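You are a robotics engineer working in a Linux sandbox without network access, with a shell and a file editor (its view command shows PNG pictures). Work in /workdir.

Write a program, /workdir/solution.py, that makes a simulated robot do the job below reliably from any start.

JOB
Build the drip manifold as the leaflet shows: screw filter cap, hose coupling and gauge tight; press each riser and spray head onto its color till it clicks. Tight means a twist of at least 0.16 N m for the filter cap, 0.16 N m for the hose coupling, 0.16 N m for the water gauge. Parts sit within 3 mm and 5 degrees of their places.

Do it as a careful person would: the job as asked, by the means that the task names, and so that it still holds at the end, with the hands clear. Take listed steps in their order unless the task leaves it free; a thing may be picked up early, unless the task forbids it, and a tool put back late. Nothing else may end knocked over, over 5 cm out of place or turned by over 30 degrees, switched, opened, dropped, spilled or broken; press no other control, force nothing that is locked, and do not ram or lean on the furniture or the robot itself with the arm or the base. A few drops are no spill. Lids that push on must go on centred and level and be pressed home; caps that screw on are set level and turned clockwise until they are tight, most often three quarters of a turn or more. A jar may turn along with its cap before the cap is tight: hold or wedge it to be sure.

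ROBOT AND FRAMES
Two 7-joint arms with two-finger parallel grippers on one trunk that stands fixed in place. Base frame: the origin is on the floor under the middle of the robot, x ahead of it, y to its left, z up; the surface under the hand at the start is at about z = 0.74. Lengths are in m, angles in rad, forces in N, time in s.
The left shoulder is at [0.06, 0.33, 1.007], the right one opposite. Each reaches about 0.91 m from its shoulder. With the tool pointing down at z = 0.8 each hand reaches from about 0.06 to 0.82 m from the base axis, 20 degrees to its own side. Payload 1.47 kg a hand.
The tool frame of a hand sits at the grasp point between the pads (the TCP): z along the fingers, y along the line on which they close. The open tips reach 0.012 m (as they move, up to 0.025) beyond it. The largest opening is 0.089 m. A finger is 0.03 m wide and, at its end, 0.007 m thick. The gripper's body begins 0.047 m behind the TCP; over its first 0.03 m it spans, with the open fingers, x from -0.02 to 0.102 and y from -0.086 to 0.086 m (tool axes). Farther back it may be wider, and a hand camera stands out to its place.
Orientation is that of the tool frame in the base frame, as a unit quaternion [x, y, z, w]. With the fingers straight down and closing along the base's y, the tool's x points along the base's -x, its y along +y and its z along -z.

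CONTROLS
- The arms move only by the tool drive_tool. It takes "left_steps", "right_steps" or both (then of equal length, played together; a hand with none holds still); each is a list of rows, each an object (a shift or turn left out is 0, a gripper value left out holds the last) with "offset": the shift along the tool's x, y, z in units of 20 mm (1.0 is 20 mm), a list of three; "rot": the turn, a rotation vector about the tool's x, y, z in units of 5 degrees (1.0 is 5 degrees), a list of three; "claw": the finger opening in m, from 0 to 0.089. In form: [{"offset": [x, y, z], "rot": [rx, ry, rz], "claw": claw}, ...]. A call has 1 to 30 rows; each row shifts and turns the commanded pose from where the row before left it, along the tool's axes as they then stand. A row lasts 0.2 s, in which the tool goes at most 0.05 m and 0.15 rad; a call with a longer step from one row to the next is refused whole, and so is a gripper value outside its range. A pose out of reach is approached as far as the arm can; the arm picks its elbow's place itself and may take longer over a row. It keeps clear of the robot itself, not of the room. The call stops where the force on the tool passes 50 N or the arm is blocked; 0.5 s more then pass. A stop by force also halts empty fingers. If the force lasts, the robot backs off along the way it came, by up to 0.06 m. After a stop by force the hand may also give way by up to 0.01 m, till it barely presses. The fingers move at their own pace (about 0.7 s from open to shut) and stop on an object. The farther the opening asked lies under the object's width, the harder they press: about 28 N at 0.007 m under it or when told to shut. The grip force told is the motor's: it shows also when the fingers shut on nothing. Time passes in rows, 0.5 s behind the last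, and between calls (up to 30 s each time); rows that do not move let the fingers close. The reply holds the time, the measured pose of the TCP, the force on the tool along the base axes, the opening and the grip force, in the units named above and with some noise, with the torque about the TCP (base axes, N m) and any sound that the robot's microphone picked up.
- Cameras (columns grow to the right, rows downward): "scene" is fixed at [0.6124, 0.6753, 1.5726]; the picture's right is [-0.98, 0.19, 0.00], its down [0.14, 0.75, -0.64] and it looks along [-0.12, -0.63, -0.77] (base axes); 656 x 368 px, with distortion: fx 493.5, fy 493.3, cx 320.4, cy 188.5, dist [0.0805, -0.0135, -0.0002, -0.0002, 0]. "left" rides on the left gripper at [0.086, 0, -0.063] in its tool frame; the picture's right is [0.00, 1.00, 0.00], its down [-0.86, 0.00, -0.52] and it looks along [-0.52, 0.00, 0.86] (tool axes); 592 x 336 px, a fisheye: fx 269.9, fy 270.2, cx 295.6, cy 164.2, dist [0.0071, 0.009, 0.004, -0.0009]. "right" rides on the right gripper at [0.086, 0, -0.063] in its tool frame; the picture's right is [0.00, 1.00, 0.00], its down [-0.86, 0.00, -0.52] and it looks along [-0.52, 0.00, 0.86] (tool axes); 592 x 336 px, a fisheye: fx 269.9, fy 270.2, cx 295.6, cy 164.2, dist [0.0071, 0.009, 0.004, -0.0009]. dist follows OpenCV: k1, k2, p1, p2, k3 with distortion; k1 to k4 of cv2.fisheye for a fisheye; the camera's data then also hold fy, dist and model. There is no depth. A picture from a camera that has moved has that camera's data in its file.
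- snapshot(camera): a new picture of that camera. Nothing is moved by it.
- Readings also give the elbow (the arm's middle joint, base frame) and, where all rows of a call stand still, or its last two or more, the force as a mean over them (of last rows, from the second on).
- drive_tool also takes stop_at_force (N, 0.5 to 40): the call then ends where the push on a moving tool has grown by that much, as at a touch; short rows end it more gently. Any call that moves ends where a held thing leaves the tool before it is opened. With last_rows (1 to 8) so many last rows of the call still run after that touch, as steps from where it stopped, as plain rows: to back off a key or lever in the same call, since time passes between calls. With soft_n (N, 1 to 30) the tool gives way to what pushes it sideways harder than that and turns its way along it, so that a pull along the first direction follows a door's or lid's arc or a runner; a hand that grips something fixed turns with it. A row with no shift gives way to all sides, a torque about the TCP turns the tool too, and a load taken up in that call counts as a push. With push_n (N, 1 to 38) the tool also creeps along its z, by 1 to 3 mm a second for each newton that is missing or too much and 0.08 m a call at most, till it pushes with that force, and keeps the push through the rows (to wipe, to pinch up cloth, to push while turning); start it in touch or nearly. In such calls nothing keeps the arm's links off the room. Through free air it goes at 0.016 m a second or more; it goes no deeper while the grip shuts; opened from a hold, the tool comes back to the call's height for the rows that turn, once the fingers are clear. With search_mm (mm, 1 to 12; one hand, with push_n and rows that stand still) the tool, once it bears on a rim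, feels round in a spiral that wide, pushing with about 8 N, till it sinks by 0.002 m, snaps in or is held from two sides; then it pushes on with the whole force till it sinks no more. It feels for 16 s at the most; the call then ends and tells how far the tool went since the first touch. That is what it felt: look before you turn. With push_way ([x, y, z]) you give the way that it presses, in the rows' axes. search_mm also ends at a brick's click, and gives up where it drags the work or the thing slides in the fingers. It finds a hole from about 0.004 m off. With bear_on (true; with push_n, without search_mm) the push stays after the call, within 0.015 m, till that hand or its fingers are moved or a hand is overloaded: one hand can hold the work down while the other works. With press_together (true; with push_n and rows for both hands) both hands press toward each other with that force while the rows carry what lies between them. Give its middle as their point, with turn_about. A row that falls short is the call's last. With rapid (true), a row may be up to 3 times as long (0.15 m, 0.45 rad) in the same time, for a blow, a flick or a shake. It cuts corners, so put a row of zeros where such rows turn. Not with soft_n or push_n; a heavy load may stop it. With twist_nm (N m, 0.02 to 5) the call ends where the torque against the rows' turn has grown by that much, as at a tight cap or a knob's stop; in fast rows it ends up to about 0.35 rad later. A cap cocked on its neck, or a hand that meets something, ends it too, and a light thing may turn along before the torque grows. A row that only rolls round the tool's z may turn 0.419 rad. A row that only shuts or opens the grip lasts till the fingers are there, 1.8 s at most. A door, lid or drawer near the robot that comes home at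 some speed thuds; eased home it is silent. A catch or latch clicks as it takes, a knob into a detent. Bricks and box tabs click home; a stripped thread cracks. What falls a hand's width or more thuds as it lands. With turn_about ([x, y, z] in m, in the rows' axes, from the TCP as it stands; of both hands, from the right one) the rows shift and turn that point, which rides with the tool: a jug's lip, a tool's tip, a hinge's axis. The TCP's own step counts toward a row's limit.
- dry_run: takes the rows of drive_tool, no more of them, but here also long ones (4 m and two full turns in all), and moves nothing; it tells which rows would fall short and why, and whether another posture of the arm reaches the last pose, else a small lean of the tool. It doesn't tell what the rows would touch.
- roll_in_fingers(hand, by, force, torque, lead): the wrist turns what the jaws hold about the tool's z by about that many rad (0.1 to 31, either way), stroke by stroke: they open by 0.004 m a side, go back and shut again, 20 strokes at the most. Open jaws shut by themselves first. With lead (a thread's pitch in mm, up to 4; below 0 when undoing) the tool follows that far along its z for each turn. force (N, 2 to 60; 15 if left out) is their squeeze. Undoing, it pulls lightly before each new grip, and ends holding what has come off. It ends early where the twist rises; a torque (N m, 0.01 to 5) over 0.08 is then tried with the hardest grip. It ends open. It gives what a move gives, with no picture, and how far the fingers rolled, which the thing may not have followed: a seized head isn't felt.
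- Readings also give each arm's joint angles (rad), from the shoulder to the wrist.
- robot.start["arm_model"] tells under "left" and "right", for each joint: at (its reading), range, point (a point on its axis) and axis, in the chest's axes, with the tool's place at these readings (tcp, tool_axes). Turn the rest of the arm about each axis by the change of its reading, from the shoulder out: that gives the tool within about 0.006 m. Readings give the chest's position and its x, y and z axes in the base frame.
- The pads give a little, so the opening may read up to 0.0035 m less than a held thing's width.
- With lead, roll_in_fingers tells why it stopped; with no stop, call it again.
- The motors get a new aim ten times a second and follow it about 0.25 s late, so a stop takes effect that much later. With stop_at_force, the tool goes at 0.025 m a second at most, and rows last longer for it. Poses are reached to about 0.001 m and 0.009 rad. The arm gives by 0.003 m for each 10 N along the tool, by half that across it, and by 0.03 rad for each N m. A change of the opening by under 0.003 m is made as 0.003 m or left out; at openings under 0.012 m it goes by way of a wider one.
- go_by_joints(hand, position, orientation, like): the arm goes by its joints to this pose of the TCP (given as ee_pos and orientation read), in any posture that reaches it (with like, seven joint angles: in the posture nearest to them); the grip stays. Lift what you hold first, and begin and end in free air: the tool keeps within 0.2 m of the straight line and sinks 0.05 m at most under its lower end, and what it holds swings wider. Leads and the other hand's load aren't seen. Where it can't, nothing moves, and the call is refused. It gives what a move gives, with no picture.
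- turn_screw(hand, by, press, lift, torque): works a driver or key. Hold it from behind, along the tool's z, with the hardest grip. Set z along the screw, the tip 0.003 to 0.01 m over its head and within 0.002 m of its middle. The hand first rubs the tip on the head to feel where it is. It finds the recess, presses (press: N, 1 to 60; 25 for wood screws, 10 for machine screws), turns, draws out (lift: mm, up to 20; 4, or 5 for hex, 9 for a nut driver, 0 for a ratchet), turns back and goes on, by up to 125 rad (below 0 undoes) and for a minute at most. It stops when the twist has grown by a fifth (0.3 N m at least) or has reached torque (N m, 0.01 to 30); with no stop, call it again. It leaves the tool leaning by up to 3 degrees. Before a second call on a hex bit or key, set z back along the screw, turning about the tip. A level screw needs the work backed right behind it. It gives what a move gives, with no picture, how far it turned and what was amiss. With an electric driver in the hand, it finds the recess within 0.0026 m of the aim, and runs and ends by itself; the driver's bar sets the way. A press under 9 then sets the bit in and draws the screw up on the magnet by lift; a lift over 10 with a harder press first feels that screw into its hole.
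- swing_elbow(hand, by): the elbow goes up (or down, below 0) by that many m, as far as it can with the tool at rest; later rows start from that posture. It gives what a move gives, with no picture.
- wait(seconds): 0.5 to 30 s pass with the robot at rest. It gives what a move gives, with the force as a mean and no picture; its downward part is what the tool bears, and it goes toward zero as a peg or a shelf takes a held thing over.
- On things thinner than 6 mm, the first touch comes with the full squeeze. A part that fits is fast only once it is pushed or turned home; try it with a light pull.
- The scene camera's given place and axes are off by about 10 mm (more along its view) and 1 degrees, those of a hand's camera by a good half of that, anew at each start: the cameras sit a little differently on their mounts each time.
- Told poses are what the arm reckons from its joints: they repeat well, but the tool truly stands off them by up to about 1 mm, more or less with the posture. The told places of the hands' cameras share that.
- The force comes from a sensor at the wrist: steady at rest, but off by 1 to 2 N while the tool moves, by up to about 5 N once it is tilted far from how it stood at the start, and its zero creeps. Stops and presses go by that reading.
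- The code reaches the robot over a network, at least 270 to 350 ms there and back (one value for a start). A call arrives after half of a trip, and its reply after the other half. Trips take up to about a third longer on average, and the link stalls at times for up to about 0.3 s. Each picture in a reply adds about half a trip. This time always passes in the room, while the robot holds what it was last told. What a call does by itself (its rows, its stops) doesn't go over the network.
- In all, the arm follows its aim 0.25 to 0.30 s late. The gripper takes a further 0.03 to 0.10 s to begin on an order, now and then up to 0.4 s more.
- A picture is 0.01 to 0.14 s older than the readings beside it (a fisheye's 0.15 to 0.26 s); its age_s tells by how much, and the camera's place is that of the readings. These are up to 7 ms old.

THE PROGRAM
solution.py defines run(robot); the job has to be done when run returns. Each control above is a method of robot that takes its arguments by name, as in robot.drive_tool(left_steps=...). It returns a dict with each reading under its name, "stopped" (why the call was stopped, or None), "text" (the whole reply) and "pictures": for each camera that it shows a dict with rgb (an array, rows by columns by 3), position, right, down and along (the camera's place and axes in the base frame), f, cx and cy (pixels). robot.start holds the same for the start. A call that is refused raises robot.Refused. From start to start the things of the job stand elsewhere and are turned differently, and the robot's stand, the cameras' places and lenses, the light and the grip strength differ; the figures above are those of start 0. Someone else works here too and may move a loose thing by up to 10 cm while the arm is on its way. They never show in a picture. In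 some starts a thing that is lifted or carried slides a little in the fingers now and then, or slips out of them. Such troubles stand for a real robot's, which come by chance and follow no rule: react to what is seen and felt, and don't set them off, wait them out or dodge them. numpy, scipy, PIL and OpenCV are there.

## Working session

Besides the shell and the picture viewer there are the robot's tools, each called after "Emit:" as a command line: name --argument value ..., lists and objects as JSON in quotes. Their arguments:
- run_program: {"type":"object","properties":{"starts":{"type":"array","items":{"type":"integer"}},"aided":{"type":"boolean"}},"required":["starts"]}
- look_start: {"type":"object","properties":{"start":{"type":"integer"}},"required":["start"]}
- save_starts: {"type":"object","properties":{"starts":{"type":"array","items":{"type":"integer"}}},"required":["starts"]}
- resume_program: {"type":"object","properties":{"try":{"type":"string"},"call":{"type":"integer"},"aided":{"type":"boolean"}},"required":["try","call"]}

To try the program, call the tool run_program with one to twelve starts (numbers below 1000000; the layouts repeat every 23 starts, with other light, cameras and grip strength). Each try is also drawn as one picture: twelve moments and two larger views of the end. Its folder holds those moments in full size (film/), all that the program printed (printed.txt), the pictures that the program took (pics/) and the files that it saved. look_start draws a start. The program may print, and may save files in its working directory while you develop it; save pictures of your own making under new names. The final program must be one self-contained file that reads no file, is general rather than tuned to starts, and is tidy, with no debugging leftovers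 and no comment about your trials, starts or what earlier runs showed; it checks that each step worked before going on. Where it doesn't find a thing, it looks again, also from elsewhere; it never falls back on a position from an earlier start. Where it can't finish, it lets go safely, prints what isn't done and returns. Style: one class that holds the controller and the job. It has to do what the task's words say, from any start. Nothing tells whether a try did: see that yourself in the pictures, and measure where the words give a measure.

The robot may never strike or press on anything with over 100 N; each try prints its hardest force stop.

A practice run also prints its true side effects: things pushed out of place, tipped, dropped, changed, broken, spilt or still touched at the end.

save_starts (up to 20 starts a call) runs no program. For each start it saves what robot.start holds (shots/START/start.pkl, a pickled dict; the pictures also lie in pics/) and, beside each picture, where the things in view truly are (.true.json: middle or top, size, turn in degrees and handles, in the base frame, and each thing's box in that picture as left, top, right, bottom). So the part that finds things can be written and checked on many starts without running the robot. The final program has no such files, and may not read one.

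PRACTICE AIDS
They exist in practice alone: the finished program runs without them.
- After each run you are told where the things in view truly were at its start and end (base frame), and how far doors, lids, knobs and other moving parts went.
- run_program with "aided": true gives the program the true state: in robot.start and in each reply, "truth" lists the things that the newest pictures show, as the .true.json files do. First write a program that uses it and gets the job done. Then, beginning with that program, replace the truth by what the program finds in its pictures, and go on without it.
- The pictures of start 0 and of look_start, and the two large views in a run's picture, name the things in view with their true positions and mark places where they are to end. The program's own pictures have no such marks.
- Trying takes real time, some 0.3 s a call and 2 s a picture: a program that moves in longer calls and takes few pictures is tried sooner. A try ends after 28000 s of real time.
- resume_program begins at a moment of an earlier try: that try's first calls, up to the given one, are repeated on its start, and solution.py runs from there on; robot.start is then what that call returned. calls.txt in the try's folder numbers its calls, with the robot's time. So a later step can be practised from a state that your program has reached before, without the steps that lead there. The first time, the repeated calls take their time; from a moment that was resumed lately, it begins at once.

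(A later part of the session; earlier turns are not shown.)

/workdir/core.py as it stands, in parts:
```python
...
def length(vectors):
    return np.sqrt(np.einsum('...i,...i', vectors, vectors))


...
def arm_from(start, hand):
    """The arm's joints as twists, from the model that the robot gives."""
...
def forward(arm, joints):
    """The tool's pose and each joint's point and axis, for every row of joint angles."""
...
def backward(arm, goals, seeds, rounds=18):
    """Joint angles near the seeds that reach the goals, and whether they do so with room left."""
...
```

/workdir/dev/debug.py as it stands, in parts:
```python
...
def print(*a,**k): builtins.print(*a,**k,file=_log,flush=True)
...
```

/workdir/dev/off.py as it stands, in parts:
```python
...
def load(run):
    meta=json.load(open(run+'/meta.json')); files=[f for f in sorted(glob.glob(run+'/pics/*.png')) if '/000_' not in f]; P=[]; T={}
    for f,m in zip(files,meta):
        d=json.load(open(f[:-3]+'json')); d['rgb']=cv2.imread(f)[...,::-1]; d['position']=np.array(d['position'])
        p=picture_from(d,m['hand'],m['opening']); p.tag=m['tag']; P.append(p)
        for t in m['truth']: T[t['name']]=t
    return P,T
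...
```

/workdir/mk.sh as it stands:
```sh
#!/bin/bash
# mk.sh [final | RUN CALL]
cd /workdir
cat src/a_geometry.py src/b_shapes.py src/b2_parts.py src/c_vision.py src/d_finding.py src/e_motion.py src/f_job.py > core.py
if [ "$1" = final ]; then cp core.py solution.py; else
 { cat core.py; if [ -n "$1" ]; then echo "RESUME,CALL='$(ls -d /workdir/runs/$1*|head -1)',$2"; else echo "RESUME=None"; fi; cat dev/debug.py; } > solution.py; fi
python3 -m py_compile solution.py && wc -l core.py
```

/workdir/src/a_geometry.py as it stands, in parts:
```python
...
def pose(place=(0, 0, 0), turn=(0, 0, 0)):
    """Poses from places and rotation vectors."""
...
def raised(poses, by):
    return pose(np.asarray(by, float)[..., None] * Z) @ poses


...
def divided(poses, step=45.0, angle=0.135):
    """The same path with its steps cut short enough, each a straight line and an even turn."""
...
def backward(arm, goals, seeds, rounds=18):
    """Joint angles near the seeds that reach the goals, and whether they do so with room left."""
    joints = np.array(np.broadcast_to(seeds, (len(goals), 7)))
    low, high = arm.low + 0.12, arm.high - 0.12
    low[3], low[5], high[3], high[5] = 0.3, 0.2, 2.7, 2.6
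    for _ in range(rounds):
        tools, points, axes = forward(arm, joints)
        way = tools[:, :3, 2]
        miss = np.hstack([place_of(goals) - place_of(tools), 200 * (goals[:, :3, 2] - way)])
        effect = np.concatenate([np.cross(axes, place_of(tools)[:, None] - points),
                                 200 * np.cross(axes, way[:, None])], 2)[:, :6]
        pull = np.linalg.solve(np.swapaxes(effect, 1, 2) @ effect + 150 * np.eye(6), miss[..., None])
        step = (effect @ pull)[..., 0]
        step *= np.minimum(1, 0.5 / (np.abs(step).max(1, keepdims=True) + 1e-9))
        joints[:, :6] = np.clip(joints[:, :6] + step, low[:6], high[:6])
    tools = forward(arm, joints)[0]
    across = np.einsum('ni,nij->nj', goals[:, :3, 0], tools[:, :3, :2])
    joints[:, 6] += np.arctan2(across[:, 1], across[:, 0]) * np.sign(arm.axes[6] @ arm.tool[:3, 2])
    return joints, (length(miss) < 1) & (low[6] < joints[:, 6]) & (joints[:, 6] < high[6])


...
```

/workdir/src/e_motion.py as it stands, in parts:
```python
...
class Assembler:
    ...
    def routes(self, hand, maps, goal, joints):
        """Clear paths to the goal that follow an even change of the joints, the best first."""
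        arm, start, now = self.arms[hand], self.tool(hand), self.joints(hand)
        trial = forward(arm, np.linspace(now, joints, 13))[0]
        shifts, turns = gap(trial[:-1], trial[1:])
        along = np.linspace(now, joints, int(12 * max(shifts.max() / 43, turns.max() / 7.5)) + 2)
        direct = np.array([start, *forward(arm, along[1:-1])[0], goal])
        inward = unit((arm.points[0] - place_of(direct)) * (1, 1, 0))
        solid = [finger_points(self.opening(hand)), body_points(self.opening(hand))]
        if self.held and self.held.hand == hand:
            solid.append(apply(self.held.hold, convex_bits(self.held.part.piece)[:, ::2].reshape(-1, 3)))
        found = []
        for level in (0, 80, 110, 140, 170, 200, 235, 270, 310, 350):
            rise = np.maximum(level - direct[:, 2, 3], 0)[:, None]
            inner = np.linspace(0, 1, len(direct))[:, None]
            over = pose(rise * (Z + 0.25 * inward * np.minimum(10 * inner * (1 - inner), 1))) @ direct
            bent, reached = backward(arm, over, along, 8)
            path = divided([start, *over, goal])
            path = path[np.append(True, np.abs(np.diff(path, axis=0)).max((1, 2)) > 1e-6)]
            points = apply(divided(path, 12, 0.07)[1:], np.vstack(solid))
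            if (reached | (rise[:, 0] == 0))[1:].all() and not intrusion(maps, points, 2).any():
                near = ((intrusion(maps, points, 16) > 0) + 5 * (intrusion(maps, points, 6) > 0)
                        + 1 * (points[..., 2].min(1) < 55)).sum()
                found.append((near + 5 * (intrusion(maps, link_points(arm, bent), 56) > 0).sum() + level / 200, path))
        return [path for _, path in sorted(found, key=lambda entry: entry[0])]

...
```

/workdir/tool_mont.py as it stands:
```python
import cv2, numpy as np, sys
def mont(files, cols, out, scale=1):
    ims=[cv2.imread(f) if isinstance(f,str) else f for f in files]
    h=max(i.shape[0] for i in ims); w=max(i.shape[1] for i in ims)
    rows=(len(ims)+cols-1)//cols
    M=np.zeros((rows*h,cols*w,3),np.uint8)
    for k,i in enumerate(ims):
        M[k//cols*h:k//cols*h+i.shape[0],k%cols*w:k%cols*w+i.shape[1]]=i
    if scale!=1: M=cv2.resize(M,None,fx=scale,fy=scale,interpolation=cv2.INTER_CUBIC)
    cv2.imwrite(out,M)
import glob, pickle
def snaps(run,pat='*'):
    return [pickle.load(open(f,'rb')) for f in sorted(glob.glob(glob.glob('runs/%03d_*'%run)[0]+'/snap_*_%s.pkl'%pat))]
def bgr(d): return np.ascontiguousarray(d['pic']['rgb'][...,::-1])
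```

View /workdir/runs/017_start13/film.png

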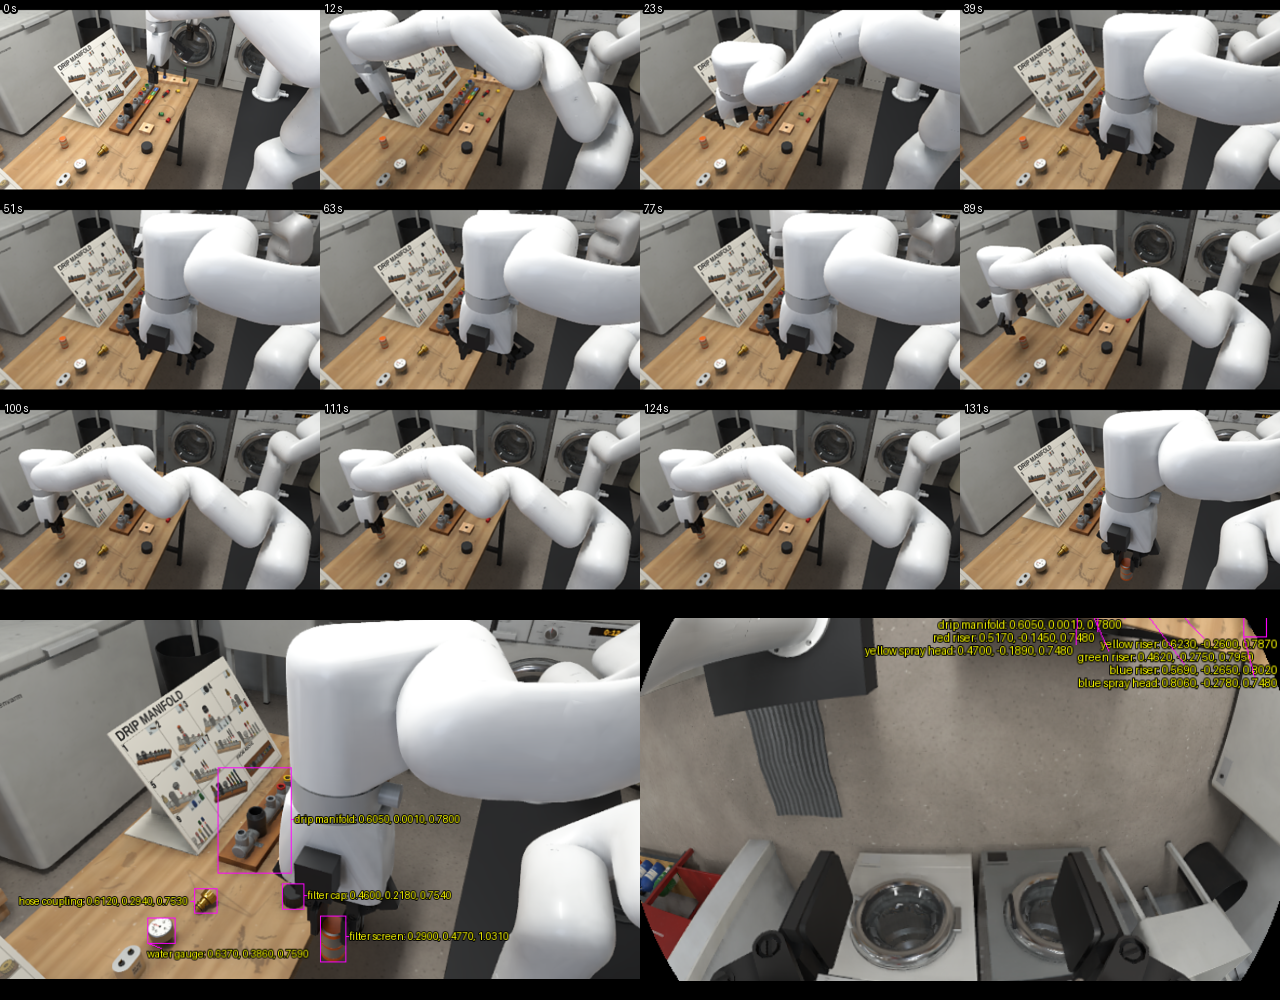

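```bash
cd /workdir && cat > /tmp/t1.py <<'E'
exec(open('dev/off.py').read())
st=pickle.load(open('shots/13/start.pkl','rb'))
arm=arm_from(st,'left'); print(arm.low,arm.high); print(arm.points)
q=np.array([0.16,1.06,-0.37,0.75,0.33,1.38,0.2])
t=forward(arm,q[None])[0][0]; print(t)
for z in range(120,260,10):
    g=t.copy(); g[:3,3]=(764.6,318.5,z)
    j,ok=backward(arm,g[None],q,40); pts=forward(arm,j)[1][0]
    print(z,j[0],ok,length(pts[4]-pts[1]),length(pts[5]-pts[1]),length(g[:3,3]-pts[1]))
E
./py /tmp/t1.py; sed -n 55,64p runs/017_start13/calls.txt | cut -c1-700
```

```text
[-3.05 -2.02 -3.05 -0.05 -3.05 -1.66 -3.05] [3.05 2.06 3.05 3.16 3.05 3.11 3.05]
[[ 59.87 330.02 267.1 ]
 [ 59.87 330.02 267.1 ]
 [ 22.85 370.61 554.9 ]
 [ 68.36 346.13 564.2 ]
 [375.53 176.05 554.9 ]
 [375.53 176.05 554.9 ]
 [441.54 138.38 457.9 ]]
[[  0.96   0.29  -0.01 764.  ]
 [  0.29  -0.96  -0.   318.99]
 [ -0.01   0.    -1.   124.9 ]
 [  0.     0.     0.     1.  ]]
120 [ 0.16  1.07 -0.37  0.75  0.33  1.37  0.2 ] [ True] 638.8542016609111 638.8542016609111 720.0127807198982
130 [ 0.15  1.07 -0.37  0.72  0.33  1.4   0.2 ] [ True] 640.4608558188685 640.4608558188685 718.0364923873994
140 [ 0.15  1.07 -0.37  0.69  0.33  1.43  0.21] [ True] 642.2148696180074 642.2148696180075 716.1943900925223
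150 [ 0.14  1.08 -0.37  0.64  0.32  1.46  0.22] [ True] 644.1132053634541 644.1132053634541 714.4875117173148
160 [ 0.13  1.09 -0.36  0.58  0.32  1.51  0.22] [ True] 646.1502755583003 646.1502755583003 712.9168285291069
170 [ 0.1   1.13 -0.35  0.48  0.32  1.56  0.24] [ True] 648.3062401841702 648.3062401841702 711.4832425292952
180 [ 0.07  1.15 -0.28  0.4   0.26  1.61  0.26] [False] 648.8901648389483 648.8901648389483 710.1875839522963
190 [ 0.06  1.13 -0.2   0.4   0.18  1.61  0.27] [False] 648.890538151546 648.890538151546 709.0306089302492
200 [ 0.04  1.12 -0.13  0.4   0.12  1.62  0.29] [False] 648.8906327135275 648.8906327135275 708.0129973383257
210 [ 0.03  1.15 -0.12  0.31  0.11  1.67  0.29] [False] 648.1825572299928 648.1825572299928 707.1353508346192
220 [ 0.03  1.17 -0.09  0.3   0.09  1.71  0.29] [False] 648.0891622863637 648.0891622863637 706.3981911075367
230 [ 0.02  1.17 -0.07  0.3   0.07  1.74  0.29] [False] 648.0891653116827 648.0891653116826 705.8019583424234
240 [ 0.02  1.17 -0.07  0.3   0.07  1.77  0.3 ] [False] 648.089167403939 648.0891674039391 705.3470099178134
250 [ 0.02  1.14 -0.07  0.3   0.07  1.77  0.3 ] [False] 648.0891675371329 648.0891675371329 705.0336193402412
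55 96.6 s drive_tool
56 97.9 s drive_tool
57 98.3 s snapshot
58 100.2 s drive_tool
59 100.7 s dry_run
60 101.3 s dry_run
61 101.8 s dry_run
62 102.4 s dry_run
63 102.7 s dry_run
64 103.2 s dry_run
```

```bash
cd /workdir && python3 - <<'E'
s=open('src/e_motion.py').read()
old=s[s.index("            rise = np.maximum(level - direct[:, 2, 3], 0)[:, None]"):s.index("            path = divided([start, *over, goal])")]
new='''            rise = np.maximum(level - direct[:, 2, 3], 0)
            over, bent = raised(direct, rise), along
            for _ in range(7):
                bent, reached = backward(arm, over, bent, 6)
                reached |= rise == 0
                if reached.all():
                    break
                over = pose(15 * inward * ~reached[:, None]) @ over
'''
s=s.replace(old,new)
s=s.replace("if (reached | (rise[:, 0] == 0))[1:].all() and not intrusion","if reached.all() and not intrusion")
open('src/e_motion.py','w').write(s)
s=open('src/a_geometry.py').read()
s=s.replace("low[3], low[5], high[3], high[5] = 0.3, 0.2, 2.7, 2.6","low[3], low[5], high[3], high[5] = 0.55, 0.2, 2.7, 2.6")
open('src/a_geometry.py','w').write(s)
E
./mk.sh 017 58
```

```text
1478 core.py
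```

Emit:
resume_program --try "017_start13" --call 58 --aided true

```text
start 13: the program ran to its end; ended at 100 s after 0 calls; force stops 0; side effects: wj dr screen is still touched; picture: runs/018_start13/film.png
truly, at the start (base frame, m): drip manifold middle [0.605, 0.001, 0.78], turned -90.0 degrees; filter screen middle [0.764, 0.319, 0.763], turned -133.0 degrees; filter cap middle [0.46, 0.218, 0.754], turned 80.0 degrees; hose coupling middle [0.612, 0.294, 0.753], turned 72.0 degrees; water gauge middle [0.637, 0.386, 0.759], turned 133.0 degrees; red riser middle [0.517, -0.145, 0.748], turned 145.0 degrees; red spray head middle [0.439, 0.036, 0.748], turned -99.0 degrees; yellow riser middle [0.623, -0.26, 0.787], turned -85.0 degrees; yellow spray head middle [0.47, -0.189, 0.748], turned 15.0 degrees; green riser middle [0.462, -0.275, 0.795], turned -85.0 degrees; green spray head middle [0.482, 0.01, 0.748], turned 5.0 degrees; blue riser middle [0.569, -0.265, 0.802], turned -85.0 degrees; blue spray head middle [0.806, -0.278, 0.748], turned -143.0 degrees; gauge block middle [0.505, 0.12, 0.748], turned -90.0 degrees; riser block middle [0.542, -0.268, 0.749], turned -85.0 degrees; manifold leaflet middle [0.794, -0.027, 0.873], turned -90.0 degrees
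truly, at the end (base frame, m): drip manifold middle [0.605, 0.001, 0.78], turned -90.0 degrees; filter screen middle [0.764, 0.319, 0.818], turned -133.0 degrees; filter cap middle [0.46, 0.218, 0.754], turned 80.0 degrees; hose coupling middle [0.612, 0.294, 0.753], turned 72.0 degrees; water gauge middle [0.637, 0.386, 0.759], turned 133.0 degrees; red riser middle [0.517, -0.145, 0.748], turned 145.0 degrees; red spray head middle [0.439, 0.036, 0.748], turned -99.0 degrees; yellow riser middle [0.623, -0.26, 0.787], turned -85.0 degrees; yellow spray head middle [0.47, -0.189, 0.748], turned 15.0 degrees; green riser middle [0.462, -0.275, 0.795], turned -85.0 degrees; green spray head middle [0.482, 0.01, 0.748], turned 5.0 degrees; blue riser middle [0.569, -0.265, 0.802], turned -85.0 degrees; blue spray head middle [0.806, -0.278, 0.748], turned -143.0 degrees; motor capacitor middle [0.645, 0.46, 0.766], turned -90.0 degrees; thumb nut middle [0.56, 0.483, 0.747], turned -90.0 degrees; output gear middle [0.64, 0.565, 0.748], turned -90.0 degrees
Traceback (most recent call last):
END t 100.2 cpu 0
```

```bash
cd /workdir && cat runs/018_start13/log.txt | tail; ls runs/018_start13 runs/017_start13 | head -40
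```

```text
                                            ~~~~~~~~~~~~~^^^^^^^^
  File "solution.py", line 1457, in fit
    self.advance(part)
    ~~~~~~~~~~~~^^^^^^
  File "solution.py", line 1520, in advance
    pickle.dump({k:v for k,v in vars(s).items() if k not in('robot','state','table','clutter')},open('state_%03d.pkl'%_R.n,'wb'))
    ~~~~~~~~~~~^^^^^^^^^^^^^^^^^^^^^^^^^^^^^^^^^^^^^^^^^^^^^^^^^^^^^^^^^^^^^^^^^^^^^^^^^^^^^^^^^^^^^^^^^^^^^^^^^^^^^^^^^^^^^^^^^^
AttributeError: Can't get local object 'run.<locals>.<lambda>'

END t 100.2 cpu 0
runs/017_start13:
calls.txt
film
film.png
log.txt
maps.pkl
pics
printed.txt
snap_005.pkl
snap_008.pkl
snap_011.pkl
snap_014.pkl
snap_017.pkl
snap_020.pkl
snap_023.pkl
snap_028.pkl
snap_031.pkl
snap_034.pkl
snap_037.pkl
snap_040.pkl
snap_043.pkl
snap_046.pkl
snap_052.pkl
snap_054.pkl
snap_057.pkl
solution.py
state_046.pkl
state_058.pkl
state_061.pkl
state_064.pkl
state_067.pkl
state_070.pkl
state_073.pkl
state_076.pkl
state_079.pkl
state_082.pkl
state_085.pkl
state_088.pkl
state_091.pkl
state_094.pkl
```

```bash
cd /workdir && sed -i "s/not in('robot','state','table','clutter')/not in('robot','state','table','clutter','survey','fit')/" dev/debug.py && ./mk.sh 017 58
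```

```text
1478 core.py
```

Emit:
resume_program --try "017_start13" --call 58 --aided true

```text
start 13: the program ran to its end; ended at 539 s after 252 calls; force stops 0; side effects: none; picture: runs/019_start13/film.png
truly, at the start (base frame, m): drip manifold middle [0.605, 0.001, 0.78], turned -90.0 degrees; filter screen middle [0.764, 0.319, 0.763], turned -133.0 degrees; filter cap middle [0.46, 0.218, 0.754], turned 80.0 degrees; hose coupling middle [0.612, 0.294, 0.753], turned 72.0 degrees; water gauge middle [0.637, 0.386, 0.759], turned 133.0 degrees; red riser middle [0.517, -0.145, 0.748], turned 145.0 degrees; red spray head middle [0.439, 0.036, 0.748], turned -99.0 degrees; yellow riser middle [0.623, -0.26, 0.787], turned -85.0 degrees; yellow spray head middle [0.47, -0.189, 0.748], turned 15.0 degrees; green riser middle [0.462, -0.275, 0.795], turned -85.0 degrees; green spray head middle [0.482, 0.01, 0.748], turned 5.0 degrees; blue riser middle [0.569, -0.265, 0.802], turned -85.0 degrees; blue spray head middle [0.806, -0.278, 0.748], turned -143.0 degrees; gauge block middle [0.505, 0.12, 0.748], turned -90.0 degrees; riser block middle [0.542, -0.268, 0.749], turned -85.0 degrees; manifold leaflet middle [0.794, -0.027, 0.873], turned -90.0 degrees
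truly, at the end (base frame, m): drip manifold middle [0.605, 0.008, 0.78], turned -90.0 degrees; filter cap middle [0.605, 0.093, 0.824], turned 43.0 degrees; hose coupling middle [0.606, 0.158, 0.822], turned 139.0 degrees; water gauge middle [0.522, -0.025, 0.759], turned -176.0 degrees; red riser middle [0.517, -0.145, 0.748], turned 145.0 degrees; red spray head middle [0.439, 0.036, 0.748], turned -99.0 degrees; yellow riser middle [0.623, -0.26, 0.787], turned -85.0 degrees; yellow spray head middle [0.47, -0.189, 0.748], turned 15.0 degrees; green riser middle [0.462, -0.275, 0.795], turned -85.0 degrees; green spray head middle [0.482, 0.01, 0.748], turned 5.0 degrees; blue riser middle [0.569, -0.265, 0.802], turned -85.0 degrees; blue spray head middle [0.806, -0.278, 0.748], turned -143.0 degrees; end cap middle [0.47, 0.55, 0.747], turned -90.0 degrees; thumb nut middle [0.49, 0.463, 0.747], turned -90.0 degrees; thumb nut middle [0.56, 0.483, 0.747], turned -90.0 degrees; chain sprocket middle [0.548, 0.565, 0.749], turned -90.0 degrees
Setback: the water gauge is not where it was.
Setback: the water gauge is not where it was.
Setback: the water gauge does not go onto its port.
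Setback: the water gauge is not where it was.
Setback: the water gauge is not where it was.
Setback: the water gauge is not where it was.
Setback: the water gauge is not where it was.
Setback: the water gauge is not where it was.
Setback: the water gauge is not where it was.
Setback: the water gauge is not where it was.
Giving up: the water gauge could not be fitted.
Not done: water gauge, red riser, yellow riser, green riser, blue riser, red spray head, yellow spray head, green spray head, blue spray head.
END t 538.5 cpu 9
```

```bash
cd /workdir && cut -c1-200 runs/019_start13/log.txt | head -175
```

```text
== filter screen held call 58 t 100.2 cpu 0
60 l 12  t 104.2 [606.3  86.5 167.8] F [ 0.  -0.2 -0.4] T [0.04 0.   0.  ] w 26.0 q [ 0.74  0.52 -0.4   1.55  0.22  1.12  0.54] 
61 snapshot left TRUE man [605.   1.] -90.0 TRUE part [606.  87. 128.] -138.0 0
      refit_hold 0.44 [-1.12  0.08  1.58] -1.1
      refit_hold 0.44 [-1.74  0.08  2.46] -0.8
      refit_hold 0.45 [-2.39  0.16  3.44] -0.3
      refit_manifold 0.67 [ 0.03  0.4  -0.01  0.01] at [606.29   1.49] -90.12
62 l 4  t 106.6 [606.3  86.8 147.7] F [ 0.1 -0.1 -0.4] T [0.   0.02 0.01] w 26.0 q 0.534 
63 snapshot left TRUE man [605.   1.] -90.0 TRUE part [606.  87. 108.] -138.0 0
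      refit_hold 0.41 [-1.43  0.15  2.04] -0.8
      refit_hold 0.42 [-2.18  0.16  3.12] -0.5
      refit_hold 0.31 [-4.93  0.18 10.75] -5.9
      refit_manifold 0.66 [ 0.17 -0.22 -0.01  0.01] at [606.07   1.32] -90.11
64 l 2  t 108.5 [606.4  86.7 146.7] F [ 0.1 -0.2 -0.3] T [0.03 0.02 0.02] w 26.0 q 0.529 
65 l 6 {'push_n': 4.7} t 110.7 [606.7  86.4 132.3] F [ 0.  -0.2 -0.3] T [0.03 0.01 0.02] w 26.0 q 0.525 
      foot [  0.42  -0.55 -11.  ] tilt 0.4
66 l 6 {'push_n': 10.7} t 112.8 [607.   86.  109.1] F [-2.9  0.5  4.9] T [0.07 0.07 0.03] w 26.0 q 0.518 
      foot [  0.8   -0.12 -34.21] tilt 0.3
67 l 1  t 114.5 [607.   86.1 109. ] F [ 0.1 -0.2 -0.3] T [0.02 0.02 0.01] w 36.4 q 0.518 
68 l 4  t 116.2 [606.7  86.7 151.1] F [ 0.1 -0.2 -0.4] T [0.02 0.01 0.  ] w 36.4 q 0.536 
== filter screen set call 68 t 116.2 cpu 0
69 snapshot left TRUE man [605.   1.] -90.0 TRUE part [606.  86.  69.] -137.0 0
      refit_manifold 0.66 [ 0.01 -0.05 -0.01 -0.  ] at [606.01   1.31] -90.11
== filter cap loose call 69 t 116.2 cpu 1
   pick left slant 0 direct True clutter True z [ 0.  0. -1.] [ 0.82  0.04 -0.55  2.42  0.04  0.69  1.22]
71 l 8  t 120.0 [460.3 218.   95.5] F [ 0.1 -0.3 -0.3] T [0.04 0.03 0.  ] w 36.4 q 1.225 
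72 l 1  t 121.4 [460.6 217.8  95.7] F [ 0.  -0.1 -0.4] T [0.02 0.01 0.  ] w 55.2 q 1.223 
73 snapshot left TRUE man [605.   1.] -90.0 TRUE part [460. 218.  14.] 80.0 0
      confirm 0.56 [460.91 218.42  14.  ] moved [-0.12 -0.22 -0.  ] axis [0. 0. 1.] 1.0
74 l 6 {'stop_at_force': 5} t 124.7 [460.1 218.3  54.4] F [ 0.1 -0.1 -0.3] T [0.01 0.02 0.  ] w 55.2 q 1.175 
75 snapshot left TRUE man [605.   1.] -90.0 TRUE part [460. 218.  14.] 80.0 0
      confirm 0.48 [460.94 217.87  14.  ] moved [ 0.04 -0.55 -0.  ] axis [0. 0. 1.] 1.0
76 l 4 {'stop_at_force': 5} t 127.4 [460.1 217.1  30.9] F [ 0.   0.  -0.3] T [0.   0.   0.01] w 55.2 q 1.136 
77 l 1  t 129.2 [460.2 217.2  31.1] F [ 0.  -0.1 -0.2] T [0.01 0.   0.02] w 43.1 q 1.136 
78 snapshot left TRUE man [605.   1.] -90.0 TRUE part [461. 218.  14.] 79.0 0
      refit_hold 0.67 [-2.77  0.42  3.97] -1.0
79 l 4  t 131.6 [460.3 218.1  85.7] F [ 0.2 -0.1 -0.6] T [0.02 0.03 0.01] w 43.1 q 1.262 
== filter cap held call 79 t 131.6 cpu 1
81 l 11  t 135.2 [605.8  84.7 135.7] F [ 0.1 -0.2 -0.4] T [0.03 0.02 0.  ] w 43.1 q [ 0.74  0.55 -0.4   1.6   0.23  1.04  0.54] 
82 snapshot left TRUE man [605.   1.] -90.0 TRUE part [606.  85. 119.] 35.0 0
      refit_hold 0.40 [-2.11  0.12  3.39] -0.1
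      refit_hold 0.41 [-2.85  0.35  4.13] -0.6
      refit_hold 0.42 [-3.34  0.49  4.67] -0.7
      refit_manifold 0.65 [-0.42  0.01 -0.01 -0.01] at [606.02   1.73] -90.13
83 l 4  t 137.5 [604.3  85.8 114.9] F [ 0.1 -0.2 -0.5] T [0.03 0.02 0.  ] w 43.1 q 0.522 
84 snapshot left TRUE man [605.   1.] -90.0 TRUE part [605.  86.  98.] 35.0 0
      refit_hold 0.39 [-1.81  0.27  3.41] -0.3
      refit_hold 0.39 [-1.34  0.32  3.5 ] -2.1
      refit_hold 0.40 [-2.25  0.44  4.3 ] -3.0
      refit_manifold 0.60 [ 0.52 -0.12 -0.01  0.01] at [605.9    1.21] -90.11
85 l 2  t 139.5 [605.   86.1 113.6] F [ 0.2 -0.1 -0.4] T [0.02 0.02 0.01] w 43.1 q 0.527 
86 l 6 {'push_n': 4.6} t 141.7 [604.7  85.9 109. ] F [-0.5 -0.6  4.2] T [0.06 0.09 0.04] w 43.1 q 0.525 
      foot [ 0.04 -0.77 -1.65] tilt 0.1
87 l 1  t 143.4 [604.6  85.9 109. ] F [ 0.2 -0.3 -0.2] T [0.05 0.03 0.02] w 55.2 q 0.527 
88 l 4  t 145.2 [604.1  86.8 151. ] F [ 0.3 -0.3 -0.1] T [0.03 0.04 0.01] w 55.2 q 0.545 
== filter cap set call 88 t 145.2 cpu 1
   stroke left slant 0 angle 5.24 [ 0.73  0.55 -0.39  1.61  0.23  1.03  2.54]
90 l 21  t 150.9 [606.2  86.1 132.7] F [ 0.1 -0.3 -0.1] T [0.04 0.02 0.  ] w 55.2 q [ 0.95  0.63 -0.69  1.59  0.44  1.09  2.42] 
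91 l 1  t 152.0 [606.4  86.3 132.7] F [ 0.2 -0.2  0. ] T [0.02 0.02 0.  ] w 52.4 q 2.417 
92 snapshot left TRUE man [605.   1.] -90.0 TRUE part [605.  86.  92.] 34.0 0
      refit_manifold 0.70 [-0.89 -0.45 -0.    0.09] at [605.45   2.1 ] -90.02
93 l 4  t 154.5 [604.6  86.4 107.9] F [ 0.1 -0.3 -0.2] T [0.03 0.01 0.01] w 52.4 q 2.407 
94 l 1  t 156.3 [605.1  86.1 108. ] F [ 0.2 -0.2  0. ] T [0.02 0.   0.01] w 43.7 q 2.41 
95 l 2  t 157.6 [605.1  86.1 108. ] F [-1.5  0.4  3.7] T [0.05 0.05 0.01] w 43.7 q 2.41 
96 l 18 {'twist_nm': 0.08} t 162.9 [604.9  86.1 106.7] F [ 3.  -2.3  0.1] T [ 0.06 -0.02  0.03] w 43.7 q [ 0.19  0.56  0.28  1.64 -0.18  0.96 -2.44] 
97 l 1  t 164.2 [605.1  87.  106.6] F [ 0.1 -0.3  0. ] T [0.04 0.01 0.  ] w 52.9 q -2.438 
98 l 18  t 168.7 [605.5  87.  106.5] F [ 0.3  0.  -0.2] T [0.02 0.04 0.  ] w 52.9 q [ 0.96  0.66 -0.69  1.63  0.48  1.02  2.4 ] 
99 l 2  t 170.1 [605.5  86.9 105.4] F [ 0.1 -0.2 -0.1] T [0.04 0.01 0.  ] w 52.9 q 2.396 
100 l 1  t 171.9 [605.3  86.4 105.7] F [ 0.1 -0.3  0. ] T [0.02 0.04 0.  ] w 43.7 q 2.402 
101 l 2  t 173.3 [605.3  86.4 105.6] F [-0.6 -0.1  2.3] T [0.03 0.05 0.  ] w 43.7 q 2.402 
102 l 18 {'twist_nm': 0.08} t 179.4 [605.2  86.3 103.8] F [ 0.7 -0.6  0.2] T [0.04 0.   0.02] w 43.7 q [ 0.19  0.57  0.28  1.65 -0.18  0.95 -2.44] 
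103 l 1  t 180.9 [605.1  86.3 103.7] F [ 0.  -0.3  0. ] T [ 0.05 -0.01  0.01] w 52.9 q -2.438 
104 l 18  t 185.7 [605.1  86.8 103.4] F [-0.2  0.2  0.2] T [-0.01 -0.04  0.01] w 52.9 q [ 0.95  0.67 -0.67  1.62  0.46  1.02  2.41] 
105 l 2  t 187.0 [605.9  87.2 105.2] F [ 0.  -0.1 -0.1] T [0.02 0.   0.01] w 52.9 q 2.402 
106 l 1  t 188.9 [605.4  86.6 105.3] F [-1.4 -2.4  0. ] T [ 0.04 -0.05  0.04] w 43.7 q 2.4 
107 l 2  t 190.2 [605.4  86.6 105.3] F [-4.6 -0.4  3.9] T [ 0.04 -0.04  0.05] w 43.7 q 2.402 
108 l 18 {'twist_nm': 0.08} t 194.7 [605.3  86.5 103.6] F [-1.4 -3.1 -0.1] T [ 0.02 -0.01  0.02] w 43.7 q [ 0.18  0.57  0.29  1.64 -0.19  0.96 -2.43] 
109 l 1  t 196.0 [605.5  87.2 103.5] F [-0.1 -0.1 -0.1] T [ 0.02 -0.02  0.01] w 52.9 q -2.44 
110 l 18  t 200.5 [605.5  87.7 103.4] F [-0.2  0.  -0.1] T [ 0.   -0.03  0.01] w 52.9 q [ 0.96  0.66 -0.68  1.64  0.48  1.01  2.39] 
111 l 2  t 201.8 [605.5  87.2 102.3] F [-0.2  0.   0. ] T [ 0.01 -0.03  0.01] w 52.9 q 2.396 
112 l 1  t 203.6 [605.2  86.9 102.4] F [-0.3 -0.2  0. ] T [ 0.01 -0.04  0.01] w 43.7 q 2.396 
113 l 2  t 205.0 [605.3  86.9 102.4] F [-1.9  0.4  3.7] T [0.03 0.02 0.01] w 43.7 q 2.396 
114 l 18 {'twist_nm': 0.08} t 211.8 [605.2  86.5 100.8] F [ 0.1  0.1 -0.1] T [ 0.02 -0.02  0.04] w 43.7 q [ 0.19  0.57  0.28  1.65 -0.19  0.95 -2.44] 
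115 l 1  t 213.2 [605.2  86.5 100.8] F [-0.1 -0.1 -0.1] T [ 0.02 -0.02  0.02] w 52.4 q -2.436 
116 l 18  t 217.8 [605.7  86.6 100.4] F [-0.2 -0.3  0.1] T [ 0.04 -0.04  0.02] w 52.4 q [ 0.95  0.67 -0.67  1.63  0.48  1.01  2.4 ] 
117 l 2  t 219.1 [605.2  86.7 101.5] F [-0.2 -0.2 -0.1] T [ 0.04 -0.03  0.01] w 52.4 q 2.402 
118 l 1  t 220.9 [605.2  86.7 101.6] F [-0.1 -0.3  0.1] T [ 0.04 -0.03  0.02] w 43.7 q 2.402 
119 l 2  t 222.2 [605.3  86.8 101.6] F [-1.9  0.3  3.6] T [0.07 0.   0.02] w 43.7 q 2.402 
120 l 18 {'twist_nm': 0.08} t 226.5 [605.5  86.4 100.2] F [ 0.7 -1.3  0.2] T [ 0.05 -0.06 -0.15] w 43.7 q [ 0.4   0.56  0.02  1.65 -0.02  0.93 -1.16] ['stopped in row 15 (left hand): the torque grew b
121 l 1  t 227.6 [605.5  86.4 100.2] F [-0.1 -1.   0.2] T [ 0.05 -0.06  0.18] w 43.7 q -1.197 
122 l 1  t 228.7 [605.5  86.3 100.2] F [-0.4 -0.8  0.1] T [ 0.04 -0.05  0.24] w 43.7 q -1.253 
123 l 1  t 229.8 [605.5  86.4 100.2] F [-0.4 -0.7 -0.1] T [ 0.06 -0.04  0.29] w 43.7 q -1.309 
124 l 1  t 231.1 [605.5  86.3 100.2] F [-0.4 -0.5 -0.1] T [ 0.06 -0.06  0.02] w 52.4 q -1.316 
125 l 1  t 232.2 [605.5  86.3 100.2] F [-0.3 -0.4 -0.2] T [ 0.05 -0.05  0.02] w 52.4 q -1.316 
126 l 4  t 233.9 [605.4  86.5 145.6] F [-0.5 -0.4 -0.1] T [ 0.04 -0.08  0.01] w 52.4 q -1.318 
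== hose coupling loose call 126 t 233.9 cpu 1
   pick left slant -65 direct True clutter True z [-0.18 -0.6  -0.78] [-0.21  0.66  0.05  1.56  0.59  1.31 -2.3 ]
128 l 9  t 237.2 [612.4 295.6  95.3] F [-0.6 -0.5  0. ] T [ 0.06 -0.08  0.06] w 52.4 q [-0.28  0.67  0.14  1.56  0.54  1.29 -2.28] 
129 l 1  t 238.4 [612.7 295.9  95.7] F [-0.4 -0.2  0.1] T [ 0.03 -0.06  0.04] w 40.3 q -2.276 
130 snapshot left TRUE man [605.   2.] -90.0 TRUE part [612. 294.  13.] 72.0 104
      confirm 0.73 [611.87 294.45  13.1 ] moved [-0.52  0.02 -0.  ] axis [ 0.29  0.92 -0.24] 1.0
131 l 6 {'stop_at_force': 5} t 241.7 [611.1 296.   54.6] F [-0.3 -0.3  0.1] T [ 0.04 -0.04  0.03] w 40.3 q -2.316 
132 snapshot left TRUE man [605.   2.] -90.0 TRUE part [612. 294.  13.] 72.0 104
      confirm 0.74 [611.95 294.39  13.1 ] moved [ 0.07 -0.06 -0.  ] axis [ 0.29  0.93 -0.24] 1.0
133 l 4 {'stop_at_force': 5} t 244.3 [612.2 296.2  31.9] F [-0.5 -0.1  0.1] T [ 0.02 -0.06  0.05] w 40.3 q -2.332 
134 l 1  t 245.7 [612.  296.3  31.8] F [-0.3 -0.1  0.1] T [ 0.02 -0.04  0.04] w 30.0 q -2.332 
135 snapshot left TRUE man [605.   2.] -90.0 TRUE part [612. 294.  13.] 73.0 104
      refit_hold 0.71 [-0.58 -0.02  0.9 ] 0.9
136 l 4  t 247.9 [612.1 296.6  87. ] F [-0.4 -0.2 -0.6] T [ 0.02 -0.06  0.04] w 30.0 q -2.279 
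== hose coupling held call 136 t 247.9 cpu 2
138 l 30  t 255.3 [616.8 159.8 140.2] F [-0.4 -0.5 -0.8] T [ 0.   -0.02  0.09] w 30.0 q [-0.24  0.33  0.35  2.22  1.99  0.75  0.08] 
139 l 6  t 257.4 [591.6 164.7 115.5] F [-0.3 -0.5 -0.7] T [ 0.01 -0.01  0.09] w 30.0 q 0.405 
140 snapshot left TRUE man [605.   2.] -90.0 TRUE part [606. 151. 119.] 131.0 3
      refit_hold 0.59 [-1.61 -0.21  2.25] 2.9
      refit_hold 0.60 [-1.41 -0.17  2.07] 2.8
      refit_hold 0.33 [ 7.24 -0.33  1.24] -3.6
      refit_manifold 0.47 [ 0.49 -1.48 -0.01 -0.53] at [603.96   1.61] -90.56
141 l 4  t 259.7 [592.2 165.5  93.8] F [-0.5 -0.5 -0.7] T [ 0.02 -0.02  0.1 ] w 30.0 q 0.323 
142 snapshot left TRUE man [605.   2.] -90.0 TRUE part [607. 152.  97.] 132.0 2
      refit_hold 0.57 [-1.81  0.03  2.29] 2.6
      refit_hold 0.57 [-1.7  -0.04  2.22] 2.7
      refit_hold 0.35 [ 5.84 -0.29  1.87] -1.4
      refit_manifold 0.41 [-0.17  0.25 -0.01  0.26] at [604.22   1.77] -90.29
143 l 2  t 261.8 [590.4 165.9  93. ] F [-0.2 -0.4 -0.7] T [ 0.01 -0.01  0.07] w 30.0 q 0.302 
144 l 6 {'push_n': 4.3} t 263.9 [590.5 165.8  87. ] F [-3.4  0.5  5.8] T [-0.11  0.02  0.09] w 29.7 q 0.29 
      foot [ 0.25  0.13 -1.72] tilt 0.8
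145 l 1  t 265.6 [590.5 165.8  87. ] F [-0.4 -0.5  0. ] T [ 0.   -0.02  0.1 ] w 40.9 q 0.29 
146 l 4  t 267.4 [589.9 165.3 129.6] F [-0.1 -0.6 -0.2] T [-0.02 -0.03  0.08] w 40.9 q 0.419 
== hose coupling set call 146 t 267.4 cpu 2
   stroke left slant 0 angle 5.24 [ 0.57  0.47 -0.3   1.75  0.16  0.95  2.65]
148 l 21  t 273.1 [604.8 152.2 121.9] F [-0.3 -0.4  0. ] T [ 0.05 -0.03  0.02] w 40.9 q [ 0.21  0.46  0.13  1.75 -0.07  0.94  2.8 ] 
149 l 1  t 274.9 [604.9 152.2 122.3] F [-0.4 -0.6 -0.1] T [ 0.07 -0.05  0.02] w 38.1 q 2.796 
150 snapshot left TRUE man [605.   2.] -90.0 TRUE part [605. 152.  91.] 129.0 0
      refit_manifold 0.69 [-0.48  0.75 -0.    0.08] at [604.96   2.25] -90.21
151 l 4  t 277.2 [604.8 152.9  97.3] F [-0.2 -0.3  0.1] T [ 0.04 -0.05  0.02] w 38.1 q 2.798 
152 l 1  t 278.5 [604.6 152.7  97.5] F [-0.6 -0.6  0.3] T [ 0.02 -0.04  0.01] w 29.1 q 2.798 
153 l 2  t 279.8 [604.6 152.7  97.5] F [-2.3  0.   3.4] T [0.04 0.   0.01] w 29.1 q 2.798 
154 l 18 {'twist_nm': 0.08} t 288.5 [603.9 151.5  95.9] F [-3.7 -1.4  2.1] T [-0.03  0.    0.05] w 29.1 q [-0.52  0.82  1.06  1.72 -0.79  1.11 -2.  ] 
155 l 1  t 290.2 [603.8 151.6  95.7] F [-0.2 -0.5 -0.2] T [ 0.06 -0.04  0.02] w 38.4 q -2.005 
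156 l 18  t 294.9 [605.4 151.9  96.1] F [ 0.1 -0.7 -0.4] T [ 0.08 -0.01  0.02] w 38.4 q [ 0.21  0.49  0.12  1.76 -0.07  0.89  2.8 ] 
157 l 2  t 296.2 [605.3 152.4  94.9] F [-0.3 -0.6  0. ] T [ 0.08 -0.04  0.03] w 38.4 q 2.805 
158 l 1  t 297.5 [605.  152.   94.9] F [-1.3 -1.2  0.2] T [ 0.05 -0.02  0.02] w 29.1 q 2.803 
159 l 2  t 298.9 [605.1 152.   94.8] F [-3.3 -2.1  3.3] T [0.05 0.04 0.06] w 29.1 q 2.803 
160 l 18 {'twist_nm': 0.08} t 303.4 [604.9 152.   93.3] F [ 0.1 -1.3  0.3] T [0.08 0.   0.05] w 29.1 q [-0.52  0.81  1.06  1.73 -0.8   1.09 -2.  ] 
161 l 1  t 304.7 [605.3 152.7  92.9] F [-0.1 -0.5 -0.1] T [ 0.05 -0.02  0.02] w 39.2 q -1.998 
162 l 18  t 309.2 [605.  153.   93.3] F [-0.2 -0.5  0. ] T [ 0.08 -0.05  0.01] w 39.2 q [ 0.2   0.49  0.13  1.78 -0.08  0.87  2.81] 
163 l 2  t 310.6 [605.9 152.   93.3] F [-0.1 -0.5  0. ] T [ 0.08 -0.03  0.02] w 39.2 q 2.805 
164 l 1  t 312.1 [605.7 151.9  93.3] F [-0.3 -0.7  0.1] T [0.06 0.01 0.02] w 29.1 q 2.805 
165 l 2  t 313.5 [605.7 151.9  93.3] F [-2.  -0.1  3.6] T [0.09 0.04 0.05] w 29.1 q 2.805 
166 l 18 {'twist_nm': 0.08} t 318.0 [606.  152.5  91.5] F [ 0.3 -0.3  0. ] T [0.06 0.01 0.05] w 29.1 q [-0.52  0.83  1.06  1.72 -0.8   1.1  -2.  ] 
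167 l 1  t 319.3 [606.  152.4  91.5] F [ 0.  -0.7  0.1] T [ 0.09 -0.01  0.03] w 39.2 q -2.004 
168 l 18  t 323.9 [605.9 152.1  91.1] F [-0.1 -0.8  0. ] T [ 0.11 -0.02  0.02] w 39.2 q [ 0.2   0.5   0.13  1.77 -0.08  0.88  2.81] 
169 l 2  t 325.2 [606.  152.1  92.5] F [ 0.  -0.7  0.1] T [0.1  0.   0.02] w 39.2 q 2.803 
170 l 1  t 326.6 [605.9 152.   92.4] F [-0.5 -1.   0.2] T [0.09 0.01 0.02] w 28.8 q 2.803 
171 l 2  t 327.9 [605.9 152.   92.4] F [-2.1 -0.3  3.5] T [0.1  0.06 0.01] w 28.8 q 2.803 
172 l 18 {'twist_nm': 0.08} t 334.4 [605.7 152.5  90.8] F [ 0.6 -1.4  0.2] T [0.13 0.02 0.  ] w 28.8 q [-0.52  0.81  1.05  1.73 -0.8   1.09 -2.  ] 
173 l 1  t 335.8 [605.7 152.5  90.8] F [ 0.1 -0.8  0.1] T [0.11 0.   0.02] w 39.2 q -1.998 
174 l 18  t 340.3 [605.6 152.   90.6] F [ 0.3 -1.1 -0.2] T [0.14 0.04 0.02] w 39.2 q [ 0.2   0.5   0.14  1.77 -0.08  0.87  2.81] 
175 l 2  t 341.7 [605.6 152.6  90.4] F [ 0.2 -0.7  0.1] T [0.09 0.03 0.02] w 39.2 q 2.806 
176 l 1  t 343.0 [605.6 152.1  90.6] F [ 0.1 -1.7  0.6] T [0.11 0.01 0.  ] w 28.8 q 2.812 
177 l 2  t 344.3 [605.6 152.1  90.6] F [-1.6 -0.9  3.8] T [0.1  0.07 0.  ] w 28.8 q 2.812 
178 l 18 {'twist_nm': 0.08} t 348.9 [605.2 152.9  89.3] F [ 0.7 -0.8  0.4] T [ 0.04  0.04 -0.16] w 28.8 q [-0.36  0.67  0.82  1.75 -0.59  0.98 -0.71] ['stopped in row 15 (left hand): the torque grew b
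179 l 1  t 350.1 [605.3 152.9  89.3] F [ 0.2 -1.2  0.2] T [0.1  0.01 0.21] w 28.8 q -0.754 
180 l 1  t 351.2 [605.3 152.9  89.3] F [ 0.1 -1.   0.1] T [0.06 0.01 0.25] w 28.8 q -0.805 
181 l 1  t 352.6 [605.3 152.9  89.2] F [ 0.1 -0.7  0. ] T [0.09 0.01 0.01] w 39.2 q -0.813 
182 l 1  t 353.8 [605.3 152.9  89.3] F [ 0.  -0.5  0.1] T [0.06 0.   0.01] w 39.2 q -0.813 
183 l 4  t 355.5 [605.  152.7 134.3] F [ 0.1 -0.5 -0.1] T [0.07 0.01 0.01] w 39.2 q -0.852 
== water gauge loose call 183 t 355.5 cpu 2
   pick left slant 0 direct True clutter True z [ 0. -0. -1.] [-0.4   0.52  0.36  1.72 -0.22  0.94 -0.54]
185 l 12  t 359.4 [638.6 385.8 109.7] F [ 0.1 -0.7  0.1] T [0.09 0.01 0.02] w 39.2 q [-0.63  0.59  0.65  1.71 -0.42  0.98 -0.41] 
186 l 1  t 360.7 [638.5 385.7 109.9] F [ 0.1 -0.7  0.1] T [0.1  0.01 0.02] w 53.2 q -0.412 
187 snapshot left TRUE man [605.   3.] -90.0 TRUE part [637. 386.  19.] 133.0 0
      confirm 0.44 [636.   387.09  19.  ] moved [-1.83  0.97 -0.  ] axis [0. 0. 1.] 1.0
      search water gauge 0.48 (array([636.43, 384.36,  19.  ]), array([0., 0., 1.]))
Setback: the water gauge is not where it was.
```

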